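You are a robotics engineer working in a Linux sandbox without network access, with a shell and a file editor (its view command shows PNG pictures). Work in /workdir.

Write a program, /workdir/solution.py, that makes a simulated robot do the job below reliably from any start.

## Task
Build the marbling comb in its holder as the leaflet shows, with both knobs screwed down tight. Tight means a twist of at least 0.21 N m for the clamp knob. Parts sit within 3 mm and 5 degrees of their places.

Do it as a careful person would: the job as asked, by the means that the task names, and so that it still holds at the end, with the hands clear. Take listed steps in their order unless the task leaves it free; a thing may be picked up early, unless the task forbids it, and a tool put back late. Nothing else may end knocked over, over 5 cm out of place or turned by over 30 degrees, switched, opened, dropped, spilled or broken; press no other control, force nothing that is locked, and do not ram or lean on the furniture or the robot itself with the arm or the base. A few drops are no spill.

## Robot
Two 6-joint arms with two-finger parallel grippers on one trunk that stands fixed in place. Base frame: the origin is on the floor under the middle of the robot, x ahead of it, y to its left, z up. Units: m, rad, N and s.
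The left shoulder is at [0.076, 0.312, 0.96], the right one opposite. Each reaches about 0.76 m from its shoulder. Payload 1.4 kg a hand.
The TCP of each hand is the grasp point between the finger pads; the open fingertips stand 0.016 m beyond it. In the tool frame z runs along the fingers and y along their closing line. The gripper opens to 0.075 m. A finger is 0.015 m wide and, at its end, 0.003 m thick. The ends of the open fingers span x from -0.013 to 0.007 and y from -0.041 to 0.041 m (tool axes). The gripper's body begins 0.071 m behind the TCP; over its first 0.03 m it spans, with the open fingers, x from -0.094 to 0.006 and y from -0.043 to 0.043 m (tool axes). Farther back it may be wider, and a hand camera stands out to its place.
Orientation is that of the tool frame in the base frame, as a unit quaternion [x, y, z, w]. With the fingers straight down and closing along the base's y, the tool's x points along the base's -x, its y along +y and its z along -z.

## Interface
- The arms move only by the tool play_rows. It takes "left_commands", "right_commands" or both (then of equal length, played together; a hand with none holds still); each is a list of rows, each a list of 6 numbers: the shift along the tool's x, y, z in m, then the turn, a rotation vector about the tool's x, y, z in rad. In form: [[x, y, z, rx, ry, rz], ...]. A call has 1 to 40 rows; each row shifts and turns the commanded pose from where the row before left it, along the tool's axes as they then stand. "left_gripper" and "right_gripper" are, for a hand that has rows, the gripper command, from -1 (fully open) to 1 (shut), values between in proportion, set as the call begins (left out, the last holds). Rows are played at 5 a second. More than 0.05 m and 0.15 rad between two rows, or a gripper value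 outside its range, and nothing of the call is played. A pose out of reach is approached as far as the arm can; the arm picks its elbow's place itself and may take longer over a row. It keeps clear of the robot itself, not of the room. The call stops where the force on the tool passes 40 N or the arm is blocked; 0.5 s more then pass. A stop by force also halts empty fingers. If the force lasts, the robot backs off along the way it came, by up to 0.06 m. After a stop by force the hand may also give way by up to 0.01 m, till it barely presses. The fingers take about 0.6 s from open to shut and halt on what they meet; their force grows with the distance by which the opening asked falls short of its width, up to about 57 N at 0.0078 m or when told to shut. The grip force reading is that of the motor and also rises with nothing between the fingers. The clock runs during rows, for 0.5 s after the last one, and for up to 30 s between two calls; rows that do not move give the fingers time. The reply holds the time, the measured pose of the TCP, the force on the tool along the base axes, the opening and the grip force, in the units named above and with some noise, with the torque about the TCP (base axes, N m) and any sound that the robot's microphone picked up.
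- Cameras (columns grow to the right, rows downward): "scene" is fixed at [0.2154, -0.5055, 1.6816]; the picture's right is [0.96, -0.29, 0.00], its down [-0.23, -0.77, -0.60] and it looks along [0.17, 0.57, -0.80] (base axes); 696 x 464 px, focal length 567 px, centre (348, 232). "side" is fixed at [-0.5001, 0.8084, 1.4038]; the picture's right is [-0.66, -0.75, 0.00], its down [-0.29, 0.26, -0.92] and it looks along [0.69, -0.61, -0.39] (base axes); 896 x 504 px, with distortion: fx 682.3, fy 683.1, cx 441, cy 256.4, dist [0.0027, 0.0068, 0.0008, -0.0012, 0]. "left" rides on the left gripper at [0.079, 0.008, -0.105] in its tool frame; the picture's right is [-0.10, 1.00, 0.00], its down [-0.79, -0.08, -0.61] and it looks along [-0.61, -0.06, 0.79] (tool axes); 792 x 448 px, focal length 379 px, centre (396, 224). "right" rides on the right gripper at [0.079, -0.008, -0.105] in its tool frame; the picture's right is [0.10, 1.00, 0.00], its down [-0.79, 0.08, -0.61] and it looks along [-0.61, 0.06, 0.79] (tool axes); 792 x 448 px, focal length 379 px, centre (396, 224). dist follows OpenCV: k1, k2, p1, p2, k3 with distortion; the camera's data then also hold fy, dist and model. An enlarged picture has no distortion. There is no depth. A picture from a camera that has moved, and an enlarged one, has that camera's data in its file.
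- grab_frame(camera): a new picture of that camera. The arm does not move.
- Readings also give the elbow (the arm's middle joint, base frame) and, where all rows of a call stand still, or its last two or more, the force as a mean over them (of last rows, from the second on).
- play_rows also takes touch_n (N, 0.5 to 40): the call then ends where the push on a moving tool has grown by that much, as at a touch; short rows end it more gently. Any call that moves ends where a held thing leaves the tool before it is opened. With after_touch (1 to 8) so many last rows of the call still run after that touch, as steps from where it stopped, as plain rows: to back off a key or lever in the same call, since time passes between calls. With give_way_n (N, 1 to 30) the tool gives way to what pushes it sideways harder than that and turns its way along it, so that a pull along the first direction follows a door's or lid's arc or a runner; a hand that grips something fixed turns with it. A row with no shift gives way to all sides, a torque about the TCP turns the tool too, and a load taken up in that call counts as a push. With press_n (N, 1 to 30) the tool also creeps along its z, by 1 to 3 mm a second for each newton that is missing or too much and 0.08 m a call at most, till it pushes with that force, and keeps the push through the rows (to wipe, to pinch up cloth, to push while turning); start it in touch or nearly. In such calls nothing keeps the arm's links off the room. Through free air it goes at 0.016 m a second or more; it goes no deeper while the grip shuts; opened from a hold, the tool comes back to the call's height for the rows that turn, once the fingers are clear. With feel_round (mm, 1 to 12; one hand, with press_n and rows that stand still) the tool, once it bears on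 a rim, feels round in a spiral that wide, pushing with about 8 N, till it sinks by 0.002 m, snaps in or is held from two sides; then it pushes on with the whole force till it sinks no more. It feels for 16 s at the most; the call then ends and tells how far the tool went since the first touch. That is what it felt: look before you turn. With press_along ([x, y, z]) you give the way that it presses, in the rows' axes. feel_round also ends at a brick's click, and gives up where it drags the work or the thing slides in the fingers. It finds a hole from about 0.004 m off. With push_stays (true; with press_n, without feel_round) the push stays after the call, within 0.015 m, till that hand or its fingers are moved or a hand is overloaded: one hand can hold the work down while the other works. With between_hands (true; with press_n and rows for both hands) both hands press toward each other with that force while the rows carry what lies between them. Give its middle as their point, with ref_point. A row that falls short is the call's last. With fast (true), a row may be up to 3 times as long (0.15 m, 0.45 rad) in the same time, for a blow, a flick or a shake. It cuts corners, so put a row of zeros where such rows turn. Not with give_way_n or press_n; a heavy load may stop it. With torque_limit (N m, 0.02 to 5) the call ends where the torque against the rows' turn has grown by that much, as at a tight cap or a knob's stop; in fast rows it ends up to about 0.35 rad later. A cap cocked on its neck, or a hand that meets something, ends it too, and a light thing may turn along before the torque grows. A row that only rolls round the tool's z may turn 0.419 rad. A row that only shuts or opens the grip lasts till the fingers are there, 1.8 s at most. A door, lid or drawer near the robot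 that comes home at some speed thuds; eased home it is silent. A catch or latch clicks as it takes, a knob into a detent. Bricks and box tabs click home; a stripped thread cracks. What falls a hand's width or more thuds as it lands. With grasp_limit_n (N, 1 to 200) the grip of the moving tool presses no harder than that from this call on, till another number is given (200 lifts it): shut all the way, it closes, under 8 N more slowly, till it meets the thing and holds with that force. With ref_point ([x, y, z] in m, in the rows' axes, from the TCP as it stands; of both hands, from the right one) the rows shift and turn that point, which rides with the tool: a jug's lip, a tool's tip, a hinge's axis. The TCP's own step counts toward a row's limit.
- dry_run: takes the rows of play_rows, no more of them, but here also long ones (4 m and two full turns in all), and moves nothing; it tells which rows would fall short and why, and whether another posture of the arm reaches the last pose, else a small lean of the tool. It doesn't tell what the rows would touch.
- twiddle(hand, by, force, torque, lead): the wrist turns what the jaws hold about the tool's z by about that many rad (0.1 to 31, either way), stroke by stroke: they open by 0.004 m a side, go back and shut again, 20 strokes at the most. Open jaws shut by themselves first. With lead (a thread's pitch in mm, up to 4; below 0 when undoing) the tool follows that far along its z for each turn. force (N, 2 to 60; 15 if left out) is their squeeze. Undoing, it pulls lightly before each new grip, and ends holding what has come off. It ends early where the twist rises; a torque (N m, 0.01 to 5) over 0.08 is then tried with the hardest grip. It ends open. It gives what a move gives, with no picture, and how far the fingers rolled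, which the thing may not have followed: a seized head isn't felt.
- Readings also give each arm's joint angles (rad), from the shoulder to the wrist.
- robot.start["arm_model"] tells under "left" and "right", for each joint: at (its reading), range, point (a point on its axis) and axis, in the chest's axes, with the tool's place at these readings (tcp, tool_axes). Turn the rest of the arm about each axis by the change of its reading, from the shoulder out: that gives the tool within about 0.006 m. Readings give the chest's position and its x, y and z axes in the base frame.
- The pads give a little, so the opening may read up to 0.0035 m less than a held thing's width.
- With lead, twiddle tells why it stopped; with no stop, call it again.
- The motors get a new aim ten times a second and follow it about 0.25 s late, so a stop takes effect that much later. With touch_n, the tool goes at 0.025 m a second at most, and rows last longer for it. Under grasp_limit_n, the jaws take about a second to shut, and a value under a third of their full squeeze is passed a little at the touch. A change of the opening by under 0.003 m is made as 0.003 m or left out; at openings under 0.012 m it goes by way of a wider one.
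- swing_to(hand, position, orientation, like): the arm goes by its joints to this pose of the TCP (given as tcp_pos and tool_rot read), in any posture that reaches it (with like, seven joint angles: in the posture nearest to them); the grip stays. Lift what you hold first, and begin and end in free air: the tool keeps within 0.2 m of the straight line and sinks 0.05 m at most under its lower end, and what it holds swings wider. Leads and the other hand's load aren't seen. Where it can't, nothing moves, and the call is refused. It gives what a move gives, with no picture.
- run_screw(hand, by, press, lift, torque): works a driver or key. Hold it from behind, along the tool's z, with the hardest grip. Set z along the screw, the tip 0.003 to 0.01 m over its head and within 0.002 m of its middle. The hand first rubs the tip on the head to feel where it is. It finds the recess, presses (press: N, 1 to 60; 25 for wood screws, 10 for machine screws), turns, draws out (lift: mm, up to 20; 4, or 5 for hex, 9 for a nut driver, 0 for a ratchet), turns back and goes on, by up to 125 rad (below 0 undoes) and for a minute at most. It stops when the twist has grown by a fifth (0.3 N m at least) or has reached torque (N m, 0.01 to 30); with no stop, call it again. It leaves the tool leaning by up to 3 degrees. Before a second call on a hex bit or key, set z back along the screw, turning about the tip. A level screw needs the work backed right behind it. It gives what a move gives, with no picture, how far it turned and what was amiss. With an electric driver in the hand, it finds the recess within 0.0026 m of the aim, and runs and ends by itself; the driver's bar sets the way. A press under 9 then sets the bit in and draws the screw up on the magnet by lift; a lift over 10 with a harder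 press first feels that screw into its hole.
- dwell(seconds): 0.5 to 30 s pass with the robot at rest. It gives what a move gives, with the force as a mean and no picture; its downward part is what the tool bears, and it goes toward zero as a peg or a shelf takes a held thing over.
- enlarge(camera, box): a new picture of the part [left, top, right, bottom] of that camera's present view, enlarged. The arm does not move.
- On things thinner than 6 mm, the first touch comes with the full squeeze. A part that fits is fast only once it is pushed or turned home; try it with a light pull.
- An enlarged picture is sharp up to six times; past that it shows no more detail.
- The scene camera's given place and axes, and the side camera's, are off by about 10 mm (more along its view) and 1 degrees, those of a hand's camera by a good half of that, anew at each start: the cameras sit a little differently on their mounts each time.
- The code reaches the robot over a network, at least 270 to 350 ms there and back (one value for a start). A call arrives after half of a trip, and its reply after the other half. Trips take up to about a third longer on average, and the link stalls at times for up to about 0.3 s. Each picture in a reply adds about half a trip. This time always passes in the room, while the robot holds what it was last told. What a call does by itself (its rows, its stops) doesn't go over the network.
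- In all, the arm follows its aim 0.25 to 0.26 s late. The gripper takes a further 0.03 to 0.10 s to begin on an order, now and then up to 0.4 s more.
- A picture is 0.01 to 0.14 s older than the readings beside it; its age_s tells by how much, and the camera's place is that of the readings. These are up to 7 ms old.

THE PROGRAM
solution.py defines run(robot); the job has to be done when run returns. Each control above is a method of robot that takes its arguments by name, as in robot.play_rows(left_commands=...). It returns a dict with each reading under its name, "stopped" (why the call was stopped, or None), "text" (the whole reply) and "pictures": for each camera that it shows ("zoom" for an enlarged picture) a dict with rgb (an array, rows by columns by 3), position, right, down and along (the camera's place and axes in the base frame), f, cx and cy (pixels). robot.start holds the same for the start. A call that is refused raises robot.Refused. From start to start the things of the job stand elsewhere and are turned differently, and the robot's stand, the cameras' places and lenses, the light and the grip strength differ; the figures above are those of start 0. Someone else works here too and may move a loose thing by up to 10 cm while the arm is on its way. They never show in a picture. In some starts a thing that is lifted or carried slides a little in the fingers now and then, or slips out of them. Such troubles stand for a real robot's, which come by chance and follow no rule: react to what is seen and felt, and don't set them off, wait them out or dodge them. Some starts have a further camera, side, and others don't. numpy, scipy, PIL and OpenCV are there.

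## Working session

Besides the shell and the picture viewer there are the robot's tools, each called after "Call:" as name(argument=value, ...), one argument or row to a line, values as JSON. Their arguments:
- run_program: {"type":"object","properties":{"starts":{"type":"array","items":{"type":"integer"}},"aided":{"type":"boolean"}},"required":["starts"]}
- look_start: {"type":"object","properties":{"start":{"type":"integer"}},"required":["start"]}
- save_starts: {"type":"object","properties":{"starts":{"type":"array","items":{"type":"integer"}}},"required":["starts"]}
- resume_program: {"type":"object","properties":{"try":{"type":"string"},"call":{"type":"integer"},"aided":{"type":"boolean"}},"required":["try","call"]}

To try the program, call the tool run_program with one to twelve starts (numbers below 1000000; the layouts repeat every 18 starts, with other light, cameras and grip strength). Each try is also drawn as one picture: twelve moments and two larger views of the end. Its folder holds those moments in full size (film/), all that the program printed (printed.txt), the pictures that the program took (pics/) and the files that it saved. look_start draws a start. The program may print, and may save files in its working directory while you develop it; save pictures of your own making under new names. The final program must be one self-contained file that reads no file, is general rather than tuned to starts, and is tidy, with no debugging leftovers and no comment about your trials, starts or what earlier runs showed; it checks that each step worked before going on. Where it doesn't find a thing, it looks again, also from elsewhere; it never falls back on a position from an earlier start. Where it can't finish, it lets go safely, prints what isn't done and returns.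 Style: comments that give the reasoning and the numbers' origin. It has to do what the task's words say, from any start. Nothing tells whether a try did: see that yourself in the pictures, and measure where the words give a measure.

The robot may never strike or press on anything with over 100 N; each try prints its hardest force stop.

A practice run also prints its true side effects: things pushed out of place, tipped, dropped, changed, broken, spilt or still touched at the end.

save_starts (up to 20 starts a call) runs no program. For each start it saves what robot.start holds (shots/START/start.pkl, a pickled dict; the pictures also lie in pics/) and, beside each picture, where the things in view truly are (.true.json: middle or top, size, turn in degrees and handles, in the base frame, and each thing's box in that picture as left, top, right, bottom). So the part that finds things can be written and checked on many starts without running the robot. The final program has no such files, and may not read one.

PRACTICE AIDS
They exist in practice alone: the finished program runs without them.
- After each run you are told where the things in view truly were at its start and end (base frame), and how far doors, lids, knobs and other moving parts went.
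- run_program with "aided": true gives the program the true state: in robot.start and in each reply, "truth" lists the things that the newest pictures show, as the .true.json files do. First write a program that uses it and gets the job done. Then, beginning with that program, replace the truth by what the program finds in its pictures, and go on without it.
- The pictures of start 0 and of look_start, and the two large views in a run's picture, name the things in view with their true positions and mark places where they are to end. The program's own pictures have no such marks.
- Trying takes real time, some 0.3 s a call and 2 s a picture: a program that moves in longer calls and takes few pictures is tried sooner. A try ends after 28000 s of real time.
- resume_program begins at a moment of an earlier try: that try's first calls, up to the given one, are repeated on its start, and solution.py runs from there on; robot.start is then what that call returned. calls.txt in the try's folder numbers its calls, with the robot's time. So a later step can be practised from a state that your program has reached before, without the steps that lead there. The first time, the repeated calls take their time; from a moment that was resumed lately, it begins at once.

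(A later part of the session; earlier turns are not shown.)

```bash
cd /workdir; sed -n 15,62p src/30_arm.py; cat src/25_parts.py
```

```text
def forward(side, q):
    """The tool's pose at joint angles q."""
    leans = np.cumsum(q[..., 1:4], -1)
    out, up = (trig(leans) @ [UPPER_ARM, FOREARM, WRIST_LINK] for trig in (np.sin, np.cos))
    wrist = arm_base(side) + np.stack([(out + 0.02) * np.cos(q[..., 0]), (out + 0.02) * np.sin(q[..., 0]), up], -1)
    R = about(2, q[..., 0]) @ about(1, leans[..., 2]) @ about(0, -q[..., 4]) @ about(2, q[..., 5])
    return Pose(wrist + R @ WRIST_TO_TCP, R)


def inverse(side, pose):
    """The joint angles for a tool pose; out of reach the elbow's bend comes out negative."""
    wrist = pose.p - pose.R @ WRIST_TO_TCP - arm_base(side)
    R = about(2, -bearing(wrist)) @ pose.R
    last = np.arctan2(R[..., 0, 2], R[..., 2, 2]) % (2 * np.pi)
    out = norm(wrist[..., :2]) - 0.02 - WRIST_LINK * np.sin(last)
    up = wrist[..., 2] - WRIST_LINK * np.cos(last)
    cosine = (out ** 2 + up ** 2 - UPPER_ARM ** 2 - FOREARM ** 2) / (2 * UPPER_ARM * FOREARM)
    bend = np.arccos(np.clip(cosine, -1, 1))
    lean = np.arctan2(out, up) - np.arctan2(FOREARM * np.sin(bend), UPPER_ARM + FOREARM * np.cos(bend))
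    return np.stack([bearing(wrist), lean, bend + np.minimum(1 - cosine, 0), last - lean - bend,
                     np.arcsin(np.clip(R[..., 1, 2], -1, 1)), np.arctan2(R[..., 1, 0], R[..., 1, 1])], -1)


def nominal_mount(side):
    """The hand camera in the tool frame, as the robot gives it."""
    s = SIDE[side]
    axes = np.array([[-0.0975 * s, 0.9952, 0], [-0.7872, -0.0772 * s, -0.6119], [-0.609, -0.0596 * s, 0.791]])
    return Pose([0.0792, 0.0078 * s, -0.1047], turn(turn_vector(axes.T)))


# A finger's outline as its own camera sees it, in mm, with y counted outward from the pad.
FINGER_OUTLINE = np.array([(-41.5, 0.6, -31.4), (-6.2, -0.4, 13.8), (6.2, -0.2, 15.3), (8.0, 1.8, 13.6),
                           (8.3, 6.4, -13.5), (9.1, 21.2, -51.3)])
# Slices through a finger: z, far x, near x and thickness.
FINGER_SLICES = np.array([(15.5, -6, 5, 2), (12, -8, 8, 2.5), (4, -14, 8, 4), (-14, -27, 8.5, 6.5), (-34, -44, 9, 14),
                          (-52, -68, 9, 21.5), (-68, -94, 9, 30)])
CAMERA_RADIUS, CAMERA_BEHIND = 21, 9  # mm: a ball round the camera, its middle this far behind the lens


def on_finger(points, finger, opening):
    return points * MM * [1, finger, 1] + [0, finger * opening / 2, 0]


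def finger_cover(view, mount, opening):
    """The pixels that the hand's own fingers and their rail cover."""
    corners = [[(x, y, z) for x, y in ((far, 0), (near, 0), (near, thick))] for z, far, near, thick in FINGER_SLICES]
    corners.append([(-94, 0, -90), (9, 0, -90), (9, 30, -90)])


# ---------------------------------------------------------------- the kit
# Sizes are in mm, from fitting each part's outline to calibrated pictures.

# Tints are log(red/green), log(green/blue) and log(green), each relative to the neutral surfaces;
# the second triple is how far shading and reflections move them.
COLOURS = {
    "pale wood": ((0.18, 0.33, -0.1), (0.05, 0.07, 0.35)),
    "wood": ((0.28, 0.38, -0.25), (0.08, 0.11, 0.4)),
    "dark wood": ((0.30, 0.22, -0.9), (0.09, 0.09, 0.4)),
    "neutral": ((0.0, 0.0, -0.1), (0.06, 0.07, 0.4)),
    "paper": ((0.01, 0.02, 0.4), (0.08, 0.1, 0.2)),
    "red": ((0.96, 0.02, -0.88), (0.24, 0.13, 0.7)),
    "blue": ((-0.47, -0.39, -0.45), (0.18, 0.12, 0.5)),
    "yellow": ((0.11, 1.05, -0.05), (0.09, 0.33, 0.5)),
    "black": ((0.0, -0.02, -1.2), (0.1, 0.12, 0.45)),
}


def ring(radius, z, count=12):
    return np.c_[polygon(radius, count), np.full(count, z)] * MM


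def board(half_x, half_y, z=0):
    """Patches of a wooden rectangle: wood just within its rim and none just beyond."""
    def rim(x, y):
        return np.r_[grid((-x, x), np.arange(-y, y, 12), [z]), grid(np.arange(-x, x, 4), (-y, y), [z])] * MM
    return [("wood", rim(half_x - 6, half_y - 6)), ("not wood", rim(half_x + 12, half_y + 12))]


# The pin bar's frame: origin in the middle of its top, x away from the robot, y along the bar.
BAR_HEIGHT = 71 * MM
TABLE_FRONT, TABLE_SIDE = -0.288, 0.52  # the table's edges in this frame
STUD_Y, STUD_HEIGHT = 128, 38.7
STUD_TOPS = grid([0], (-STUD_Y, STUD_Y), [STUD_HEIGHT]) * MM
THICK_HOLES = [(12.5, 34 * (k + 0.5), 0) for k in range(-3, 3)]
THIN_HOLES = [(-12.5, 34 * k, 0) for k in range(-3, 4)]
PEG_HOLES = [(0, 153 * s, 0) for s in (-1, 1)]
BAR = Shape("pin bar", [box((-25.1, 25.1), (-180.1, 180.1), (-12, 0))]
            + [Rod(2.9, (0, STUD_HEIGHT), (0, s * STUD_Y), rims=(False, False), step=2) for s in (-1, 1)]
            + [Hole(c, r) for holes, r in ((THICK_HOLES, 2.56), (THIN_HOLES, 1.64), (PEG_HOLES, 4.08)) for c in holes])
HOLDER = Shape("holder", BAR.solids + [box((-39.5, 39.5), (-199.6, 199.6), (-71, -64.8), 10)]
               + [box((-35.6, 35.6), (s * 166.7, s * 189.7), (-64.8, -2.4)) for s in (-1, 1)], [
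    ("pale wood", grid((-20, 0, 20), np.linspace(-172, 172, 12), [0]) * MM),
    ("dark wood", np.r_[grid([-33], np.linspace(-190, 190, 14), [-65]), grid([-35], (-178, 178), (-50, -30, -10)),
                        grid((-20, 0, 20), (-185, 185), [-2])] * MM),
    ("neutral", np.r_[grid([-50], np.linspace(-190, 190, 12), [-71]), grid((-30, 0, 30), (-210, 210), [-2])] * MM)])

HEAD = 11  # the height of a pin's or peg's head; their origin is in the middle of the head, the tip below it


def headed(name, colour, head, shaft, blunt, length, point=5):
    """A pin or peg from the radii of its head, shaft and very tip, its length and the length of its point."""
    top, tip = HEAD / 2, HEAD / 2 - length
    shape = Shape(name, [Rod(head, (-top, top - 0.8), step=0.6),
                         Rod((head, head - 0.8), (top - 0.8, top), rims=(False, True), step=0.6),
                         Rod(shaft, (tip + point, -top), rims=(False, False)),
                         Rod((blunt, shaft), (tip, tip + point), rims=(True, False), step=0.3)],
                  [(colour, np.r_[ring(head - 2.5, 3, 6), ring(head - 2.5, -3, 6)]),
                   ("not " + colour, np.r_[ring(head + 6, 0, 10), grid([0], [0], (-top - 9, top + 9)) * MM])])
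    shape.colour, shape.head, shape.tip = colour, head * MM, tip * MM * UP
    return shape


THICK = headed("thick pin", "red", 6, 2.48, 0.6, 61)
THIN = headed("thin pin", "blue", 6, 1.5, 0.6, 61)
PEG = headed("guide peg", "yellow", 8, 4, 0.9, 43)
PEG.patches += [("wood", grid([0], [0], np.linspace(-30, -14, 5)) * MM), ("not wood", grid([0], (-11, 11), (-28, -16)) * MM)]

# A knob's origin is in the middle of its octagonal grip, under which sits a round boss.
KNOB = Shape("knob", [Prism(polygon(14.78 * MM, 8), -6 * MM, 6 * MM, MM), Hole((0, 0, 6), 3.28),
                      Rod(8, (-12, -6), rims=(True, False))],
             [("black", np.r_[ring(11, 4), ring(6, 0, 6)]), ("not black", ring(27, 0))])
KNOB.tip = -12 * MM * UP

# The origin of the strips and of a pin block is in the middle of their top face. The clamp bar's edges are
# rounded, so that it looks a little smaller than the fingers find it.
CORK_THICKNESS, CLAMP_THICKNESS, HANDLE_WIDTH, HANDLE_HEIGHT, STRIP_END = 4, 12, 18, 28, 168
STRIP_HOLES = [Hole((0, s * STUD_Y, 0), 3.6) for s in (-1, 1)]
STRIP_PATCHES = board(22, STRIP_END) + [("not wood", np.array([hole.centre for hole in STRIP_HOLES])),
                                        ("wood", np.vstack([hole.centre + ring(6.5, 0, 6) for hole in STRIP_HOLES]))]
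CORK = Shape("cork strip", [box((-22, 22), (-STRIP_END, STRIP_END), (-CORK_THICKNESS, 0), 1.2)] + STRIP_HOLES, STRIP_PATCHES)
CLAMP = Shape("clamp bar", [box((-21.8, 21.8), (-167.7, 167.7), (-11.4, 0), 1.5), box((-8.4, 8.4), (-73.6, 73.6), (0, 27), 4)]
              + STRIP_HOLES, STRIP_PATCHES)
STRIP = Shape("strip", CORK.solids, STRIP_PATCHES[:2])  # either of them, seen from afar
THICKNESS = {CORK: CORK_THICKNESS * MM, CLAMP: CLAMP_THICKNESS * MM}
BLOCK = Shape("pin block", [box((-36, 36), (-76, 76), (-26, 0), 4)], board(36, 76))
RACK_HEIGHT = 12
RACK = Shape("rack", [box((-63.5, 63.5), (s * 95, s * 107), (0, RACK_HEIGHT), 3) for s in (-1, 1)]
             + [box((-8, 8), (-95, 95), (0, 3), 4)])

# The leaflet's frame lies in its face, x across it and z up along it; it leans back from its foot.
LEAFLET_LEAN = 30 * DEG
LEAFLET = Shape("leaflet", [box((0, 1.5), (-210, 210), (0, 330), 8)],
                [("paper", np.r_[grid([0], (-205, 205), np.arange(10, 320, 20)), grid([0], np.arange(-200, 201, 20), (4, 14))] * MM),
                 ("not paper", np.r_[grid([0], (-222, 222), np.arange(10, 320, 20)), grid([-9], np.arange(-200, 201, 20), [-8])] * MM)])
LEAFLET.skin = grid([0], np.linspace(-210, 210, 36), np.linspace(0, 330, 28)) * MM  # no fingertip comes near it

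KIT = {CORK: 1, CLAMP: 1, BLOCK: 2, THICK: 6, THIN: 7, PEG: 2, KNOB: 2}
```

```bash
cd /workdir; cat src/40_bench.py
```

```text
# ---------------------------------------------------------------- the bench

def spot(side, x, y, z, heading, tilt, roll=0):
    """A tool pose given for the left arm, in m and degrees (heading: toward the middle); mirrored for the right."""
    s = SIDE[side]
    return Pose([x, s * y, z], hand_turn(-s * heading * DEG, tilt * DEG) @ about(2, s * roll * DEG))


def resting(height, lean, count, period=2 * np.pi):
    """Poses over the base frame's origin, at `count` bearings."""
    return [Pose(height * UP, about(2, k * period / count) @ about(1, lean * DEG)) for k in range(count)]


# How each part usually rests, with its origin's height over the table. A pin or peg that lies leans on its head and tip.
LYING = {THICK: resting(5.9 * MM, 84.5, 12), THIN: resting(5.9 * MM, 84.5, 12), PEG: resting(7.5 * MM, 82, 12),
         KNOB: resting(12 * MM, 0, 2, np.pi / 4)}
RESTS = {THICK: resting(59.5 * MM, 0, 1), THIN: resting(59.5 * MM, 0, 1), PEG: resting(7.5 * MM, 82, 24),
         KNOB: LYING[KNOB] + resting(38 * MM, 0, 1), BLOCK: resting(26 * MM, 0, 45, np.pi), STRIP: resting(19 * MM, 0, 90, np.pi)}


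def strip_rests(strip, table):
    """How a strip may lie where it is: on the rack, on the table, or propped on the rack's ends at about 20 degrees."""
    rests = ((RACK_HEIGHT, 0), (0, 0), (7, -20), (7, 20))
    return [Pose(np.r_[strip.pose.p[:2], table + THICKNESS[strip.shape] + height * MM],
                 about(2, wrap(strip.pose.yaw, np.pi)) @ about(1, roll * DEG)) for height, roll in rests]


class Bench:
    """What stands on the table, how it is found and how a hand gets past it."""

    def __init__(self, robot):
        self.arms = {side: Arm(robot, side) for side in SIDE}
        self.calibration = Calibration(self.arms)
        self.loose, self.fitted, self.leaflet = [], [], None
        self.paint = {}  # for each kind of pin, the splashes on the table that look like its head
        self.misses = []  # things that a close look did not confirm
        self.at_work = set()  # the arms that are not parked at their sides

    @property
    def holder(self):
        return Thing(HOLDER, self.calibration.holder)

    @property
    def table(self):
        return self.holder.pose.p[2] - BAR_HEIGHT

    def leaflet_at(self, x, y):
        return Thing(LEAFLET, self.holder.pose @ Pose([x, y, 3 * MM - BAR_HEIGHT], about(1, LEAFLET_LEAN)))

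    def things(self, without=()):
        """All that is known. Until the leaflet is found, it is taken to stand all along the holder's back."""
        leaflets = [self.leaflet] if self.leaflet else [self.leaflet_at(0.04, y) for y in (-0.18, 0.18)]
        return [thing for thing in [self.holder] + leaflets + self.fitted + self.loose if thing not in without]

    def other(self, arm):
        return self.arms["left" if arm.side == "right" else "right"]

    def obstacles(self, arm, without=()):
        other = self.other(arm)
        hand = [Thing(HAND, other.pose)] + [other.held() for _ in [other.load] if other.load]
        return self.things(without) + hand * (other in self.at_work and arm in self.at_work)

    # ------------------------------------------------------------ keeping clear

    def clearance(self, arm, poses, opening, without=(), load=None, floor=0.0):
        """For a stack of tool poses: how far the hand, and a load in it, stay from the table and all things."""
        camera, opening = arm.mount @ (-CAMERA_BEHIND * MM * UP), np.broadcast_to(opening, len(poses.p))
        fingers = (poses @ hand_corners(opening))[..., 2].min(-1) + 3 * MM  # their tips may all but touch the table
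        lowest = np.minimum(fingers, (poses @ camera)[..., 2] - CAMERA_RADIUS * MM)
        gaps, things = lowest - self.table + floor, self.obstacles(arm, without)
        # The plate that carries the arms reaches 0.13 m ahead at shoulder height.
        for point, radius in ((camera, CAMERA_RADIUS * MM), (np.array([-0.044, 0, -0.085]), 0.05), (np.zeros(3), 0.04)):
            gaps = np.minimum(gaps, (poses @ point - [0.13, 0, 0.96])[..., ::2].max(-1) - radius)
        cloud = np.vstack([thing.pose @ thing.shape.skin for thing in things])
        middles = poses @ np.array([0, 0, -0.08])
        cloud = cloud[np.all((cloud > middles.min(0, initial=9) - 0.16) & (cloud < middles.max(0, initial=-9) + 0.16), 1)]
        tree = cKDTree(cloud)
        for k in np.flatnonzero(gaps > 0):
            near = cloud[tree.query_ball_point(middles[k], 0.15)]
            near = near[near[:, 2] > lowest[k] - 0.04]
            gaps[k] = hand_distance(poses[k].inv @ near, opening[k], camera).min(initial=min(gaps[k], 0.04))
        if load:
            points = poses @ (load.pose @ load.shape.skin[::len(load.shape.skin) // 250 + 1])
            gaps = np.minimum(gaps, np.minimum(points[..., 2] - self.table, points[..., 0] - 0.13).min(-1))
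            for thing in things:
                gaps = np.minimum(gaps, thing.distance(points).min(-1))
        return gaps

    def detours(self, arm, start, goal):
        """Yields ways between two poses, as their corners in joint space: raised ever higher, then at random."""
        first, last, raising = arm.joints(start), arm.joints(goal), np.array([0, -1, 0, 1, 0, 0])  # keeps the tool's tilt
        for up, down in sorted(grid(*[(0, 0.08, 0.17, 0.3, 0.45)] * 2), key=sum):
            yield [first] + [(q + by * raising).clip(JOINT_LOW, JOINT_HIGH) for q, by in ((first, up), (last, down)) if by] + [last]
        steps = RANDOM.uniform([0, 0.6], [0.6, 1], (2000, 2))[..., None] * goal.minus(start)
        scatter = np.linspace(0.03, 0.15, 2000)[:, None, None] * (RANDOM.normal(size=(2000, 2, 3)) + 0.7 * UP)
        vias = start.turned(steps[..., 3:], start.p) + steps[..., :3] + scatter
        fine = (arm.leeway(vias) > 0.05) & np.all((vias.p > [0.22, -0.55, 0.8]) & (vias.p < [0.75, 0.55, 1.2]), -1)
        corners = arm.joints(vias[fine.all(1)])
        for pair in corners[::len(corners) // 150 + 1]:
            yield [first, *pair, last]

    def route(self, arm, start, goal, opening, without=(), load=None):
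        """Poses to swing through from start to goal, and the pace that is safe."""
        best = None
        for tried, corners in enumerate(self.detours(arm, start, goal)):
            legs = [np.linspace(a, b, int(np.abs(b - a).max() / 0.03) + 2) for a, b in zip(corners, corners[1:])]
            poses = forward(arm.side, np.vstack(legs) + arm.offsets)
            from_ends = np.array([norm(poses.p - poses.p[k]) for k in (0, -1)])
            # Under way, the hand stays above whatever may have been put on the table unseen.
            gaps = self.clearance(arm, poses, opening, without, load, -np.minimum(0.055, 0.2 * from_ends.min(0)))
            way = [forward(arm.side, q + arm.offsets) for q in corners[1:]]

            def spare(wanted, widening):
                return np.min(gaps - np.minimum(wanted, (gaps[[0, -1], None] - 2 * MM + widening * from_ends).min(0)))

            # The arm cuts corners by up to a centimetre at speed, but less so near a move's ends.
            if spare(15 * MM, 0.25) >= 0:
                return way, 1.0
            if best is None or spare(7 * MM, 0.05) > best[0]:
                best = spare(7 * MM, 0.05), way
            if tried >= 24 and best[0] >= 0:
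                break
        if best[0] < -2 * MM:
            raise Trouble(f"there is no clear way for the {arm.side} hand")
        return best[1], 0.35

    def go(self, arm, goal, opening=None, without=(), pace=1.0, **options):
        """Takes a hand through free air to a pose."""
        if arm.leeway(goal) < 0:
            raise Trouble("a pose is out of reach")
        if arm not in self.at_work:  # unless both were set to work, one hand waits at its side
            for other in list(self.at_work):
                self.park(other)
            self.at_work.add(arm)
        for _ in range(3):  # the robot may cut a swing short to keep clear of itself
            way, safe = self.route(arm, arm.pose, goal, max(arm.opening, opening or 0), without, arm.load)
            stopped = arm.swing(*way, pace=min(pace, safe), opening=opening, **options)
            arm.check_load()
            if stopped != "fell short":
                break
        if stopped:
            raise Trouble(f"the {arm.side} hand stopped on its way: {stopped}")

    def park(self, arm):
        self.go(arm, spot(arm.side, 0.28, 0.43, 0.98, 10, 12), hold=1)
        self.at_work.remove(arm)

    # ------------------------------------------------------------ looking round

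    def vantages(self, arm, points, count=500):
        """Random free poses of a hand, and how well its camera sees each of the points from there (0 to 1)."""
        x, y, z, heading, tilt, roll = RANDOM.uniform([0.22, -0.05, 0.9, -60, -10, -40], [0.66, 0.52, 1.03, 100, 50, 40], (8 * count, 6)).T
        s = SIDE[arm.side]
        poses = Pose(np.c_[x, s * y, z], hand_turn(-s * heading * DEG, tilt * DEG) @ about(2, roll * DEG))
        poses = poses[arm.leeway(poses) > 0.2][:count]
        poses = poses[self.clearance(arm, poses, 0.0, floor=-0.09) > 0.03]  # over whatever may stand unknown
        probe, values = arm.foresee(0.0), []
        for pose in poses:
            probe.pose = pose @ arm.mount
            seen = probe.shows(probe.project(points), 20)
            for thing in (self.holder, self.leaflet or self.leaflet_at(0.15, 0)):
                seen[seen] = ~thing.hides(probe.pose.p, points[seen], 4 * MM)
            values.append(seen * np.minimum(1, (0.32 / norm(points - probe.pose.p)) ** 2))
        return poses, np.array(values)

    def viewpoint(self, arm, points, opening, near=None, without=()):
        """A free pose from which a hand's camera sees the points well: from close by, and from near a given pose."""
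        count, middle, probe = 1500, points.mean(0), arm.foresee(opening)
        aside = 200 if arm.load else 60  # a thing in the hand takes up the middle of the picture
        heading, tilt, roll, column, row, distance = RANDOM.uniform([-1.4, 0, -0.7, 396 - aside, 70, 0.15],
                                                                    [1.4, 1.1, 0.7, 396 + aside, 150, 0.36], (count, 6)).T
        R = hand_turn(bearing(middle - arm.base) + heading, tilt) @ about(2, roll)
        sight = unit(np.c_[np.c_[column, row] - probe.centre, np.full(count, probe.f)]) * distance[:, None]
        poses = Pose(middle - (R @ (arm.mount @ sight)[..., None])[..., 0], R)
        steep = unit((poses @ arm.mount).p - middle)[:, 2]
        worth = np.minimum(1, 0.19 / distance) * np.clip(steep / 0.45, 0.01, 1)
        if near is not None:
            worth = worth / (1 + 0.4 * norm(poses.minus(near)[:, 3:]))
        order = np.argsort(-worth)
        order = order[arm.leeway(poses[order]) > 0.15][:250]
        order = order[self.clearance(arm, poses[order], opening, load=arm.load) > 0.015]
        screens, best, best_worth = self.obstacles(arm, without), None, 0.0
        for k in order:
            if worth[k] < best_worth:
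                break
            probe.pose = poses[k] @ arm.mount
            seen = probe.shows(probe.project(points), 10)
            for thing in screens + [arm.held(poses[k]) for _ in [arm.load] if arm.load]:
                seen[seen] = ~thing.hides(probe.pose.p, points[seen], MM)
            if worth[k] * seen.mean() ** 2 > best_worth:
                best, best_worth = poses[k], worth[k] * seen.mean() ** 2
        if best is None:
            raise Trouble(f"the {arm.side} camera has no view of its work")
        return best

    def sweep(self, arm, count, near=None):
        """Yields views that show the arm's half of the table, or the place `near`, from different sides."""
        points = grid(np.arange(0.3, 0.79, 0.03), SIDE[arm.side] * np.arange(-0.09, 0.53, 0.03), [self.table + 0.01])
        points = points[self.holder.distance(points) > 0.005]
        wanted = np.ones(len(points)) if near is None else np.exp(-(norm(points - near) / 0.15) ** 2)
        poses, values = self.vantages(arm, points)
        wanted = wanted / (values.mean(0) + 0.03) ** 0.5  # nooks that few poses show count the more
        for _ in range(count):
            best = (values * wanted).sum(1).argmax()
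            wanted = wanted * np.exp(-values[best])
            values[norm(poses.p - poses.p[best]) < 0.09] *= 0.3
            self.go(arm, poses[best], 0.0, hold=1)
            yield arm.look()

    def survey(self):
        """Calibrates both arms on the holder and returns views of the whole table."""
        views = []
        for arm in self.arms.values():
            self.park(arm)
        for side, arm in self.arms.items():
            for x in (0.27, 0.32, 0.37):
                if x > 0.27:  # something dark lay behind the fingers
                    self.go(arm, spot(side, x, 0.45, 0.95, -20, 12), hold=1)
                views.append(arm.look())
                arm.white = views[-1].white
                if arm.find_mount(views[-1:]):
                    break
            else:
                raise Trouble(f"the {side} camera does not show its fingers")
            for pose in self.sighting_poses(arm):
                if arm.leeway(pose) > 0.1:
                    self.go(arm, pose, 0.0, hold=1)
                    views.append(arm.look())
                    self.calibration.sight(views[-1])
            if len(self.calibration.sightings[side]) < 3:
                raise Trouble(f"the {side} camera does not find the holder")
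            for view in self.sweep(arm, 4):
                views.append(view)
                self.calibration.sight(view, 1)
        for view in views:
            self.arms[view.side].place(view)
        return views

    def sighting_poses(self, arm):
        """Postures that tell the six joints' offsets apart. The first ones are safe with the holder unknown."""
        yield spot(arm.side, 0.42, 0.10, 1.0, 10, 24)
        yield spot(arm.side, 0.31, 0.10, 0.96, 12, 35, -30)
        if not self.calibration.sightings[arm.side]:
            yield spot(arm.side, 0.36, 0.28, 0.97, 20, 35)
        if self.calibration.sightings[arm.side]:
            x, y, _ = self.holder.pose.p * [1, SIDE[arm.side], 1]
            yield spot(arm.side, x - 0.08, y + 0.12, 0.92, 10, 45)
            yield spot(arm.side, x - 0.12, y + 0.22, 0.92, 62, 33, 35)
            yield spot(arm.side, x - 0.12, y + 0.37, 0.93, 34, 45)

    # ------------------------------------------------------------ finding things

    def scan(self, views):
        screens = [self.holder.pose @ HOLDER.solids[k].skin() for k in (0, -1, -2)]  # the bar and its two posts
        return Scan(views, screens + [thing.pose @ thing.shape.skin for thing in [self.leaflet] + self.fitted])

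    def candidates(self, scan, shape, rests, taken=()):
        """Yields the things that may be parts of a kind, best first, fitted to the views' edges."""
        small = len(shape.skin) < 500
        for score, thing in scan.search(shape, [rest + self.table * UP for rest in rests], 0.08 if small else 0.3, taken):
            spread = [3 * MM, 3 * MM, 1.5 * MM, DEG, DEG, 12 * DEG] if small else [4 * MM, 4 * MM, 2 * MM, 0.5 * DEG, 0.5 * DEG, 2 * DEG]
            fit = track(scan.views, thing, spread, (3, 2) if small else (8, 5, 3, 2), [self.holder], thing.pose.p)
            note("candidate", shape.name, round(score, 2), round(fit.share, 2), fit.count, (self.holder.pose.inv @ fit.pose.p / MM).round(), round(fit.pose.yaw / DEG))  # DEV
            if sum(miss.shape is shape and norm(miss.pose.p - fit.pose.p) < 0.015 for miss in self.misses) < 2:
                yield thing.at(fit.pose)

    def find_things(self, views):
        """Finds all that stands on the table in views of it. The hands must be empty."""
        if not self.leaflet:
            spread = [0.022, 0.06, 0.5 * MM, 0.001, 0.001, 0.08]
            fits = [locate(views, self.leaflet_at(0.11, 0), spread, [self.holder], tries=0) for _ in range(2)]
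            self.leaflet = Thing(LEAFLET, max(fits, key=lambda fit: fit.count).pose)
        scan, counts = self.scan(views), collections.Counter(KIT) - collections.Counter(thing.shape for thing in self.fitted)
        self.loose = [thing for thing in self.loose if thing.shape is RACK]
        self.find_strips(scan, [shape for shape in THICKNESS if counts[shape]])
        for shape in (BLOCK, THICK, THIN, PEG, KNOB):
            rests, taken = RESTS[shape], [thing for thing in self.loose if shape is BLOCK and thing.shape in THICKNESS]
            if shape in self.paint:  # by now a pin may have fallen
                rests, taken = rests + LYING[shape][:1], self.paint[shape]
            elif shape in (THICK, THIN):
                self.paint[shape] = [thing for _, thing in scan.search(shape, [LYING[shape][0] + self.table * UP], 0.08)]
            self.loose += itertools.islice(self.candidates(scan, shape, rests, taken), counts[shape])

    def find_strips(self, scan, shapes):
        """Finds the strips. Of the two, the cork is the speckled one (three times as grainy); it starts on the rack's far half."""
        def grain(strip):
            points, values = strip.pose @ (grid((-15, 15), np.arange(-160, 161, 2), [0]) * MM), [[0.01]]
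            for view in scan.views:
                pixels = view.project(points)
                step = 1.5 * unit(view.project(points + MM * strip.pose.R[:, 1]) - pixels)
                before, here, after = (view.sample("tint", pixels + k * step)[:, 2] for k in (-1, 0, 1))
                sharp = view.shows(pixels, 5) & (norm(points - view.pose.p) < 0.33) & (view.sample("wood", pixels) > 0.3)
                values.append(np.abs(before + after - 2 * here)[sharp])
            return np.median(np.concatenate(values))

        strips = list(itertools.islice(self.candidates(scan, STRIP, RESTS[STRIP]), len(shapes)))
        if len(strips) < len(shapes):
            raise Trouble("a strip is not in sight")
        for strip, shape in zip(sorted(strips, key=grain, reverse=True), shapes):
            fits = [track(scan.views, Thing(shape, rest), [2 * MM, 2 * MM, MM, 0.5 * DEG, 0.5 * DEG, DEG], (6, 4, 3, 2), [self.holder], rest.p)
                    for rest in strip_rests(Thing(shape, strip.pose), self.table)]
            note("strip", shape.name, [round(fit.score, 2) for fit in fits])  # DEV
            pose = max(fits, key=lambda fit: fit.score).pose
            if not self.loose:
                self.loose.append(Thing(RACK, level(np.r_[pose.p[:2], self.table], pose.yaw) @ Pose([-38 * MM, 0, 0])))
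            self.loose.append(Thing(shape, pose))
```

```bash
cd /workdir; cat src/50_handling.py
```

```text
# ---------------------------------------------------------------- taking and setting down
# A grip is a part's pose in the tool frame. The camera rides under a hand that reaches out, so few
# grips suit both the place where a part lies and the one where it belongs: the planner tries them all,
# and has the part set down and taken anew if none does.

Grips = collections.namedtuple("Grips", "poses width firm fit")  # firm, fit: worth for carrying and for fitting, 0 to 1
Plan = collections.namedtuple("Plan", "score arm grip width tool stop")  # stop: the tool's pose for setting down, if need be


def pinches(width, depths, steepest):
    """Grips across a round part, its origin at given depths along the fingers, at all tilts from its axis."""
    tilt, depth = grid(np.r_[np.arange(-177.5, 25, 7.5), np.arange(25, 75, 2.5), np.arange(75, 180, 7.5)], depths).T
    poses = Pose(np.outer(depth * MM, UP), np.swapaxes(hand_turn(0, tilt * DEG), -1, -2))
    firm = 1 - 0.03 * (depth - depths[0])
    fit = np.where((tilt >= steepest) & (tilt < 75), firm - 0.6 * ((tilt - 45) * DEG) ** 2, 0)  # at 45 degrees the camera sees most
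    return Grips(poses, np.full(len(tilt), width * MM), firm, fit)


def edge_grips(width, offsets, heights):
    """Grips from above across a strip, at places along it, with the fingers' leading corner at given heights."""
    along, heading, tilt, z = grid(offsets, (-90, 90), np.arange(-10, 41, 10), heights).T
    R, corner = hand_turn(heading * DEG, tilt * DEG), np.outer(np.clip(tilt / 20, -1, 1), [6, 0, 0]) + 15.3 * UP
    poses = Pose((np.c_[0 * z, along, z] - (R @ corner[..., None])[..., 0]) * MM, R).inv
    firm = 1 - 0.3 * (along / offsets[-1]) ** 2 - 0.3 * (tilt * DEG) ** 2 - 0.04 * (z - heights[0])
    return Grips(poses, np.full(len(z), width * MM), firm, firm)


def face_grips(underside, top, across):
    """Grips on a strip from its near side, with a level hand and one finger above the other."""
    along, heading, roll = grid((-30, 0, 30), np.arange(-50, 51, 10), (-90, 90)).T
    R = hand_turn(heading * DEG, 90 * DEG) @ about(2, roll * DEG)
    poses = Pose((np.outer(along, [0, 1, 0]) + [across, 0, (underside + top) / 2]) * MM, R).inv
    fit = 1 - 0.1 * (along / 30) ** 2 - 0.3 * (heading * DEG) ** 2
    return Grips(poses, np.full(len(fit), (top - underside) * MM), fit, fit)


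GRIPS = {THICK: pinches(12, (7, 10.5, 14), 25), THIN: pinches(12, (7, 10.5, 14), 25), PEG: pinches(16, (7, 10, 12.5), 25),
         KNOB: pinches(29.6, (7, 11), 25),
         CORK: edge_grips(44, np.arange(-140, 141, 20), (-8.5, -3.3)),  # the second is for a cork on the bare table
         CLAMP: edge_grips(HANDLE_WIDTH, np.arange(-60, 61, 20), (4, 10))}
FACE_GRIPS = {CORK: face_grips(-CORK_THICKNESS, 0, -6), CLAMP: face_grips(-CLAMP_THICKNESS, HANDLE_HEIGHT, -2)}
SQUEEZE = {THICK: 20, THIN: 20, PEG: 25, KNOB: 25, CORK: 25, CLAMP: 50}  # N
PLAY = 10 * MM  # the fingers open this much wider than a part
HANDS_APART = 65 * MM  # along a strip that both hands hold
HEADINGS = np.arange(0, 360, 10) * DEG


def standing(thing):
    return thing.pose.R[2, 2] > 0.9


def stances(thing):
    """Poses that the closing fingers make a part take, with their closing line level, and how little each turns it."""
    p, axis = thing.pose.p, thing.pose.R[:, 2]
    if thing.shape in THICKNESS:  # within 5 degrees, the pads right it
        return thing.pose @ Pose(R=about(1, np.array([0, -4]) * DEG)), np.array([1, 0.8])
    if standing(thing) and thing.shape is not KNOB:
        return level(p, HEADINGS), np.ones(len(HEADINGS))
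    if standing(thing):
        flat, skew = grid(np.arange(8) * np.pi / 4, np.array([-12, 0, 12]) * DEG).T
        return level(p, thing.pose.yaw + flat + skew), 1 - 3 * skew ** 2
    spin, skew = grid((0, np.pi), np.arange(-24, 25, 8) * DEG).T
    return Pose(p, about(2, bearing(axis) + skew) @ about(1, np.arccos(axis[2])) @ about(2, spin)), 1 - 2.5 * skew ** 2


def in_own_axes(pose, spread):
    """A spread (three shifts in mm, three turns in degrees) along a pose's own axes."""
    return np.kron(np.eye(2), pose.R) * np.maximum(spread, 0.01) * np.repeat([MM, DEG], 3)


class Handler(Bench):
    """Takes parts up and sets them down."""

    def find(self, shape):
        for thing in self.loose:
            if thing.shape is shape:
                return thing
        raise Trouble(f"no {shape.name} is in sight")

    def nearest(self, thing):
        return min(self.arms.values(), key=lambda arm: norm(thing.pose.p - arm.base))

    # ------------------------------------------------------------ planning; scores run from 0 (impossible) to 1

    def reach(self, arm, poses, lift):
        """How well an arm reaches tool poses, and `lift` above them."""
        leeway = np.minimum(arm.leeway(poses), arm.leeway(poses + lift * UP))
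        return np.clip(leeway / 0.25, 0, 1) * (1 - 0.08 * arm.joints(poses)[..., 4] ** 2)

    def room(self, arm, poses, openings, lift, without=()):
        """How much room a hand has to come down to tool poses from `lift` above."""
        score = np.ones(len(poses.p))
        for height in sorted({0, lift / 3, lift}):
            good = score > 0
            if good.any():
                gaps = self.clearance(arm, poses[good] + height * UP, openings[good], without)
                score[good] = np.clip((gaps - MM) / (3.5 * MM), 0, score[good])
        return score

    def rate(self, arm, grips, poses, worth, openings, lift, without=()):
        """For each grip on a part that may be at any of the poses: the best score, times `worth`, and its tool pose."""
        tools = poses[None] @ grips.inv[:, None]
        bound, rows = self.reach(arm, tools, lift) * worth, np.arange(len(grips.p))
        score, choice = np.zeros(len(rows)), np.zeros(len(rows), int)
        for column in np.argsort(-bound).T:  # room is slow to reckon, so only where it can matter
            due = np.flatnonzero(bound[rows, column] > score + 0.02)
            if len(due):
                found = bound[due, column[due]] * self.room(arm, tools[due, column[due]], openings[due], lift, without)
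                better = due[found > score[due]]
                score[better], choice[better] = found[found > score[due]], column[better]
        return score, tools[rows, choice]

    def stops(self, thing):
        """Where a part can be set down to be taken anew: for each place, the poses that are alike to the fingers."""
        others = self.things([thing])
        if thing.shape in THICKNESS:  # on its own half of the rack, or on the table in front of that
            own = 38 if thing.shape is CORK else -38
            spots = np.r_[grid([own], np.arange(-48, 49, 16), [RACK_HEIGHT]), grid((-95, -125), (-50, 0, 50), [0])] * MM
            poses = self.find(RACK).pose @ level(spots[:, None] + THICKNESS[thing.shape] * UP, np.array([0, np.pi]))
            poses = poses[(self.holder.pose.inv @ poses.p[:, 0])[:, 0] > TABLE_FRONT + 0.04]
            points, others = poses[:, 0] @ thing.shape.skin[::3], [other for other in others if other.shape is not RACK]
            return poses[np.min([other.distance(points).min(-1) for other in others], 0) > 5 * MM]
        spots = self.holder.pose @ grid(np.arange(TABLE_FRONT + 0.05, 0.01, 0.015), np.arange(-0.45, 0.46, 0.015), [0.008 - BAR_HEIGHT])
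        free, chosen = np.min([other.distance(spots) for other in others], 0).clip(0, 0.055), []
        free -= 0.03 * np.min([norm(spots - arm.base) for arm in self.arms.values()], 0)
        while len(chosen) < 14 and free.max() > 0.008:
            chosen.append(spots[free.argmax()] * [1, 1, 0] + self.table * UP)
            free[norm(spots - spots[free.argmax()]) < 0.07] = 0
        if thing.shape is KNOB:  # raised on an empty block, it can be taken by a flatter hand
            chosen += [block.pose @ (-40 * MM * np.sign(block.pose.R[0, 1]) * np.eye(3)[1]) for block in self.loose if block.shape is BLOCK]
        rests = [poses[worth == 1] for poses, worth in (stances(thing.at(rest)) for rest in LYING[thing.shape])]
        poses = Pose([rest.p + at for at in chosen for rest in rests], [rest.R for _ in chosen for rest in rests])
        points = poses[:, 0] @ thing.shape.skin[::10] + 0.011 * UP
        return poses[np.min([other.distance(points).min(-1) for other in others], 0) > 0.01]

    def fitting(self, thing, goals, lift):
        """For each arm and grip: how well it brings a part to one of the goal poses."""
        grips = GRIPS[thing.shape]
        return np.array([self.rate(arm, grips.poses, goals, grips.fit[:, None], grips.width + PLAY - 2 * MM, lift, [thing])[0]
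                         for arm in self.arms.values()])

    def stowing(self, arm, thing, holds, widths):
        """For each grip: how well the arm sets a part down with it, not far from where it is, and the tool's pose for that."""
        places = self.stops(thing)
        places = Pose(places.p.reshape(-1, 3), places.R.reshape(-1, 3, 3))
        if not len(places.p):
            raise Trouble(f"there is no free place for a {thing.shape.name}")
        if thing.shape in THICKNESS:
            worth = 1 - 3 * norm(places.p - self.find(RACK).pose.p)
        else:
            worth = 1 / (1 + norm(places.p - thing.pose.p))
        return self.rate(arm, holds, places, worth, widths + PLAY, 0.04, [thing])

    def movable(self, thing):
        """For each arm and grip: how well it sets a part down somewhere."""
        grips = GRIPS[thing.shape]
        return np.array([self.stowing(arm, thing, grips.poses, grips.width)[0] * grips.firm for arm in self.arms.values()])

    def plan(self, thing, onward, stops=3):
        """How to take a part so that, with as few stops as can be, it ends in an arm and grip that `onward` scores well."""
        grips, arms = GRIPS[thing.shape], list(self.arms.values())
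        openings, (poses, worth) = grips.width + PLAY, stances(thing)
        best, via, table = None, None, None
        for count in range(stops + 1):
            takes = [self.rate(arm, grips.poses, poses, worth * value[:, None], openings, 0.04, [thing]) for arm, value in zip(arms, onward)]
            scores = np.array([score for score, _ in takes])
            a, g = np.unravel_index(scores.argmax(), scores.shape)
            if scores[a, g] > (1.25 * best.score if best else 0):
                best = Plan(scores[a, g], arms[a], grips.poses[g], grips.width[g], takes[a][1][g], via and via[a][g])
            if count == stops or best and best.score > 0.4:
                return best
            if table is None:  # how well each arm, with each grip, sets the part down at each stop or takes it there
                places = self.stops(thing)
                if not len(places.p):
                    return best
                tools = places[None] @ grips.poses.inv[:, None, None]
                table = np.array([self.reach(arm, tools, 0.04) for arm in arms])
                table[table < 0.3] = 0
                for arm, score in zip(arms, table):
                    due = np.nonzero(score)
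                    score[due] *= self.room(arm, tools[due], openings[due[0]], 0, [thing])
            there = (table * onward[..., None, None]).max((0, 1, 3)) * (1 - 0.2 * norm(places.p[:, 0] - thing.pose.p))
            both = (np.sqrt(table) * there[:, None]).reshape(onward.shape + (-1,))
            onward = both.max(-1) * grips.firm
            via = [tools[(np.arange(len(choice)),) + np.unravel_index(choice, table.shape[2:])] for choice in both.argmax(-1)]

    # ------------------------------------------------------------ doing

    def inspect(self, arm, thing, near=None, opening=0.0, strayed=0.0, high=False):
        """Finds a part anew in a picture from close by. It may have `strayed` by some distance, or stand `high` over its pose."""
        shape, others, strip = thing.shape, self.things([thing]), thing.shape in THICKNESS
        points = thing.pose @ (shape.skin[::len(shape.skin) // 30] if strip else shape.patches[0][1])
        if strayed:
            points = np.r_[points, thing.pose.p + ring(0.6 * strayed / MM, 0)]
        self.go(arm, self.viewpoint(arm, points, opening, near, [thing]), None if arm.load else opening, hold=2)
        view = arm.look(thing.pose @ (-0.01 * UP), 0.42 if strip else 0.13 + 2 * strayed)
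        others += [arm.held()] if arm.load else []
        pose = thing.pose
        if strayed:
            def moved(x):
                return thing.pose.turned(x[..., 2:] * UP, thing.pose.p) + x * [1, 1, 0]

            pose = moved(anneal(lambda x: colour_match(view, moved(x), shape.patches) - norm(x[:, :2]), [strayed, strayed, np.pi])[0])
        if high:
            guesses, spread = [pose + z * MM * UP for z in (0, 5, 10, 15)], [1, 1, 2, 1.5, 1, 12 * (shape is KNOB)]
        elif strip:
            guesses = sorted(strip_rests(thing, self.table), key=lambda rest: norm((rest.minus(pose) * [1, 1, 1, 0.03, 0.03, 0])))
            guesses, spread = guesses + [pose], [3, 4, 1.5, 0.4, 1.5, 0.7]
        elif shape is KNOB:
            guesses, spread = [pose @ level((0, 0, 0), a * DEG) for a in (0, 22.5)], [2, 2, 0.7, 0.3, 0.3, 6]
        elif standing(thing):
            guesses, spread = [pose], [2, 2, 0.7, 1.5, 1.5, 0]
        else:  # from afar the head is found more surely than the way that the shaft points
            guesses, spread = [pose.turned(a * DEG * UP, pose.p) for a in (0, 45, -45, 90, -90, 135, -135, 180)], [0.7, 2, 2, 9, 1, 0]
        best = None
        for guess in guesses:
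            fit = locate([view], thing.at(guess), in_own_axes(guess, spread), others, tries=5)
            best = max(best or fit, fit, key=lambda fit: fit.score)
            if best.share > 0.88 and shape is not KNOB:
                break
        colour = colour_match(view, best.pose, shape.patches[:1], unseen=0.6)
        note("inspect", shape.name, round(best.share, 2), best.count, round(colour, 2), (best.pose.minus(thing.pose) / UNITS).round(1), "at", (self.holder.pose.inv @ best.pose.p / MM + 71 * UP).round(1))  # DEV
        keep(view, thing.at(best.pose))  # DEV
        if best.share < 0.66 or colour < 0.25:
            self.misses.append(thing)
            raise Trouble(f"a {shape.name} is not where it was")
        thing.pose = best.pose

    def descend(self, arm, pose, opening=None, point=0.01 * UP, within=0.9 * MM, lift=0.025):
        """Comes down to a tool pose from above and settles a point of the tool there."""
        self.go(arm, pose + lift * UP, opening, hold=1)
        arm.line(arm.aim_for(pose + 2 * MM * UP), pace=0.3, hold=2, touch_n=12)
        arm.settle(pose, point, (within, 0.9 * MM), 5)
        if norm(arm.pose @ point - pose @ point) > within + 3 * MM:
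            raise Trouble(f"something is in the way of the {arm.side} hand")

    def grasp(self, arm, shape, width, squeeze):
        arm.play([], 0.0, hold=3, grasp_limit_n=squeeze)
        note("took", shape.name, round(width / MM, 1), round(arm.opening / MM, 1))  # DEV
        if abs(arm.opening - width + 1.2 * MM) > 3 * MM:  # the pads give a little
            arm.play([], max(width, arm.opening) + PLAY, hold=3)
            raise Trouble(f"the {arm.side} fingers missed a {shape.name}")
        arm.width = arm.opening

    def take(self, thing, plan):
        arm = plan.arm
        self.descend(arm, plan.tool, plan.width + PLAY)
        self.grasp(arm, thing.shape, plan.width, SQUEEZE[thing.shape])
        self.loose.remove(thing)
        arm.load = thing.at(plan.grip)
        arm.rise(0.04, pace=0.3)
        arm.check_load()

    def let_go(self, arm, rise=0.03):
        """Opens the fingers and draws them away. Returns the part, where the hand left it."""
        thing = arm.held()
        arm.play([], arm.width + PLAY, hold=3)
        arm.load = None
        arm.rise(rise, pace=0.4, hold=1)
        return thing

    def set_down(self, arm, tool):
        rest = tool @ arm.load.pose
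        self.descend(arm, tool + 0.5 * MM * UP)
        arm.check_load()
        self.loose.append(self.let_go(arm).at(rest))
        return self.loose[-1]

    def put_away(self, arm):
        """Sets down whatever a hand holds, and returns it."""
        thing = arm.held()
        if thing.shape in THICKNESS and abs(arm.load.pose.R[1, 2]) > 0.7:  # a hand that holds it by its faces can't get low enough
            grips, taker = GRIPS[thing.shape], self.other(arm)
            apart = SIDE[taker.side] * (grips.poses.inv.p[:, 1] - arm.load.pose.inv.p[1]) > HANDS_APART
            best = (self.stowing(taker, thing, grips.poses, grips.width)[0] * grips.firm * apart).argmax()
            arm = self.hand_over(arm, grips.poses[best], grips.width[best])
        score, tools = self.stowing(arm, thing, arm.load.pose[None], np.array([arm.width]))
        if score[0] == 0:
            raise Trouble(f"the {arm.side} hand finds no place for a {thing.shape.name}")
        return self.set_down(arm, tools[0])

    def meeting(self, giver, holds, grip):
        """A pose in the air where a strip that one hand `holds` can be taken by the other with a grip."""
        taker = self.other(giver)
        x, y, z, yaw = RANDOM.uniform([0.3, -0.25, 0.9, -0.8], [0.55, 0.25, 1.03, 0.8], (6000, 4)).T
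        places, back = level(np.c_[x, y, z], yaw), Pose(-0.05 * UP)
        leeway = np.min([arm.leeway(places @ own.inv @ step) for arm, own in ((giver, holds), (taker, grip)) for step in (Pose(), back)], 0)
        best = np.argsort(0.1 * np.abs(yaw) + 0.3 * np.abs(y) - np.minimum(leeway, 0.25))[:100]
        best = best[leeway[best] > 0.05]
        for arm, own in ((giver, holds), (taker, grip)):
            best = best[self.clearance(arm, places[best] @ own.inv, 0.07) > 0.025]
        if not len(best):
            raise Trouble("the hands find no place to meet")
        note("meeting", places.p[best[0]], round(yaw[best[0]] / DEG), leeway[best[0]].round(2))  # DEV
        return places[best[0]]

    def hand_over(self, giver, grip, width):
        """Passes a strip to the other hand, which takes it with a grip. Returns that arm."""
        taker, strip, back = self.other(giver), giver.load, Pose(-0.05 * UP)
        self.go(giver, self.meeting(giver, strip.pose, grip) @ strip.pose.inv, pace=0.7, hold=2)
        giver.check_load()
        tool = giver.held().pose @ grip.inv
        self.at_work.add(taker)
        self.go(taker, tool @ back, width + 0.028, hold=1)
        taker.line(taker.aim_for(tool), pace=0.4, hold=2)
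        taker.settle(tool, within=(1.5 * MM, 1.5 * MM), tries=2)
        try:
            self.grasp(taker, strip.shape, width, SQUEEZE[CLAMP])
        except Trouble:
            taker.line(taker.aim @ back, pace=0.3)
            self.park(taker)
            raise
        taker.load, giver.load = strip.at(grip), None
        giver.play([], giver.width + 0.016, hold=3)
        giver.line(giver.aim @ back, pace=0.5)
        self.park(giver)
        return taker
```

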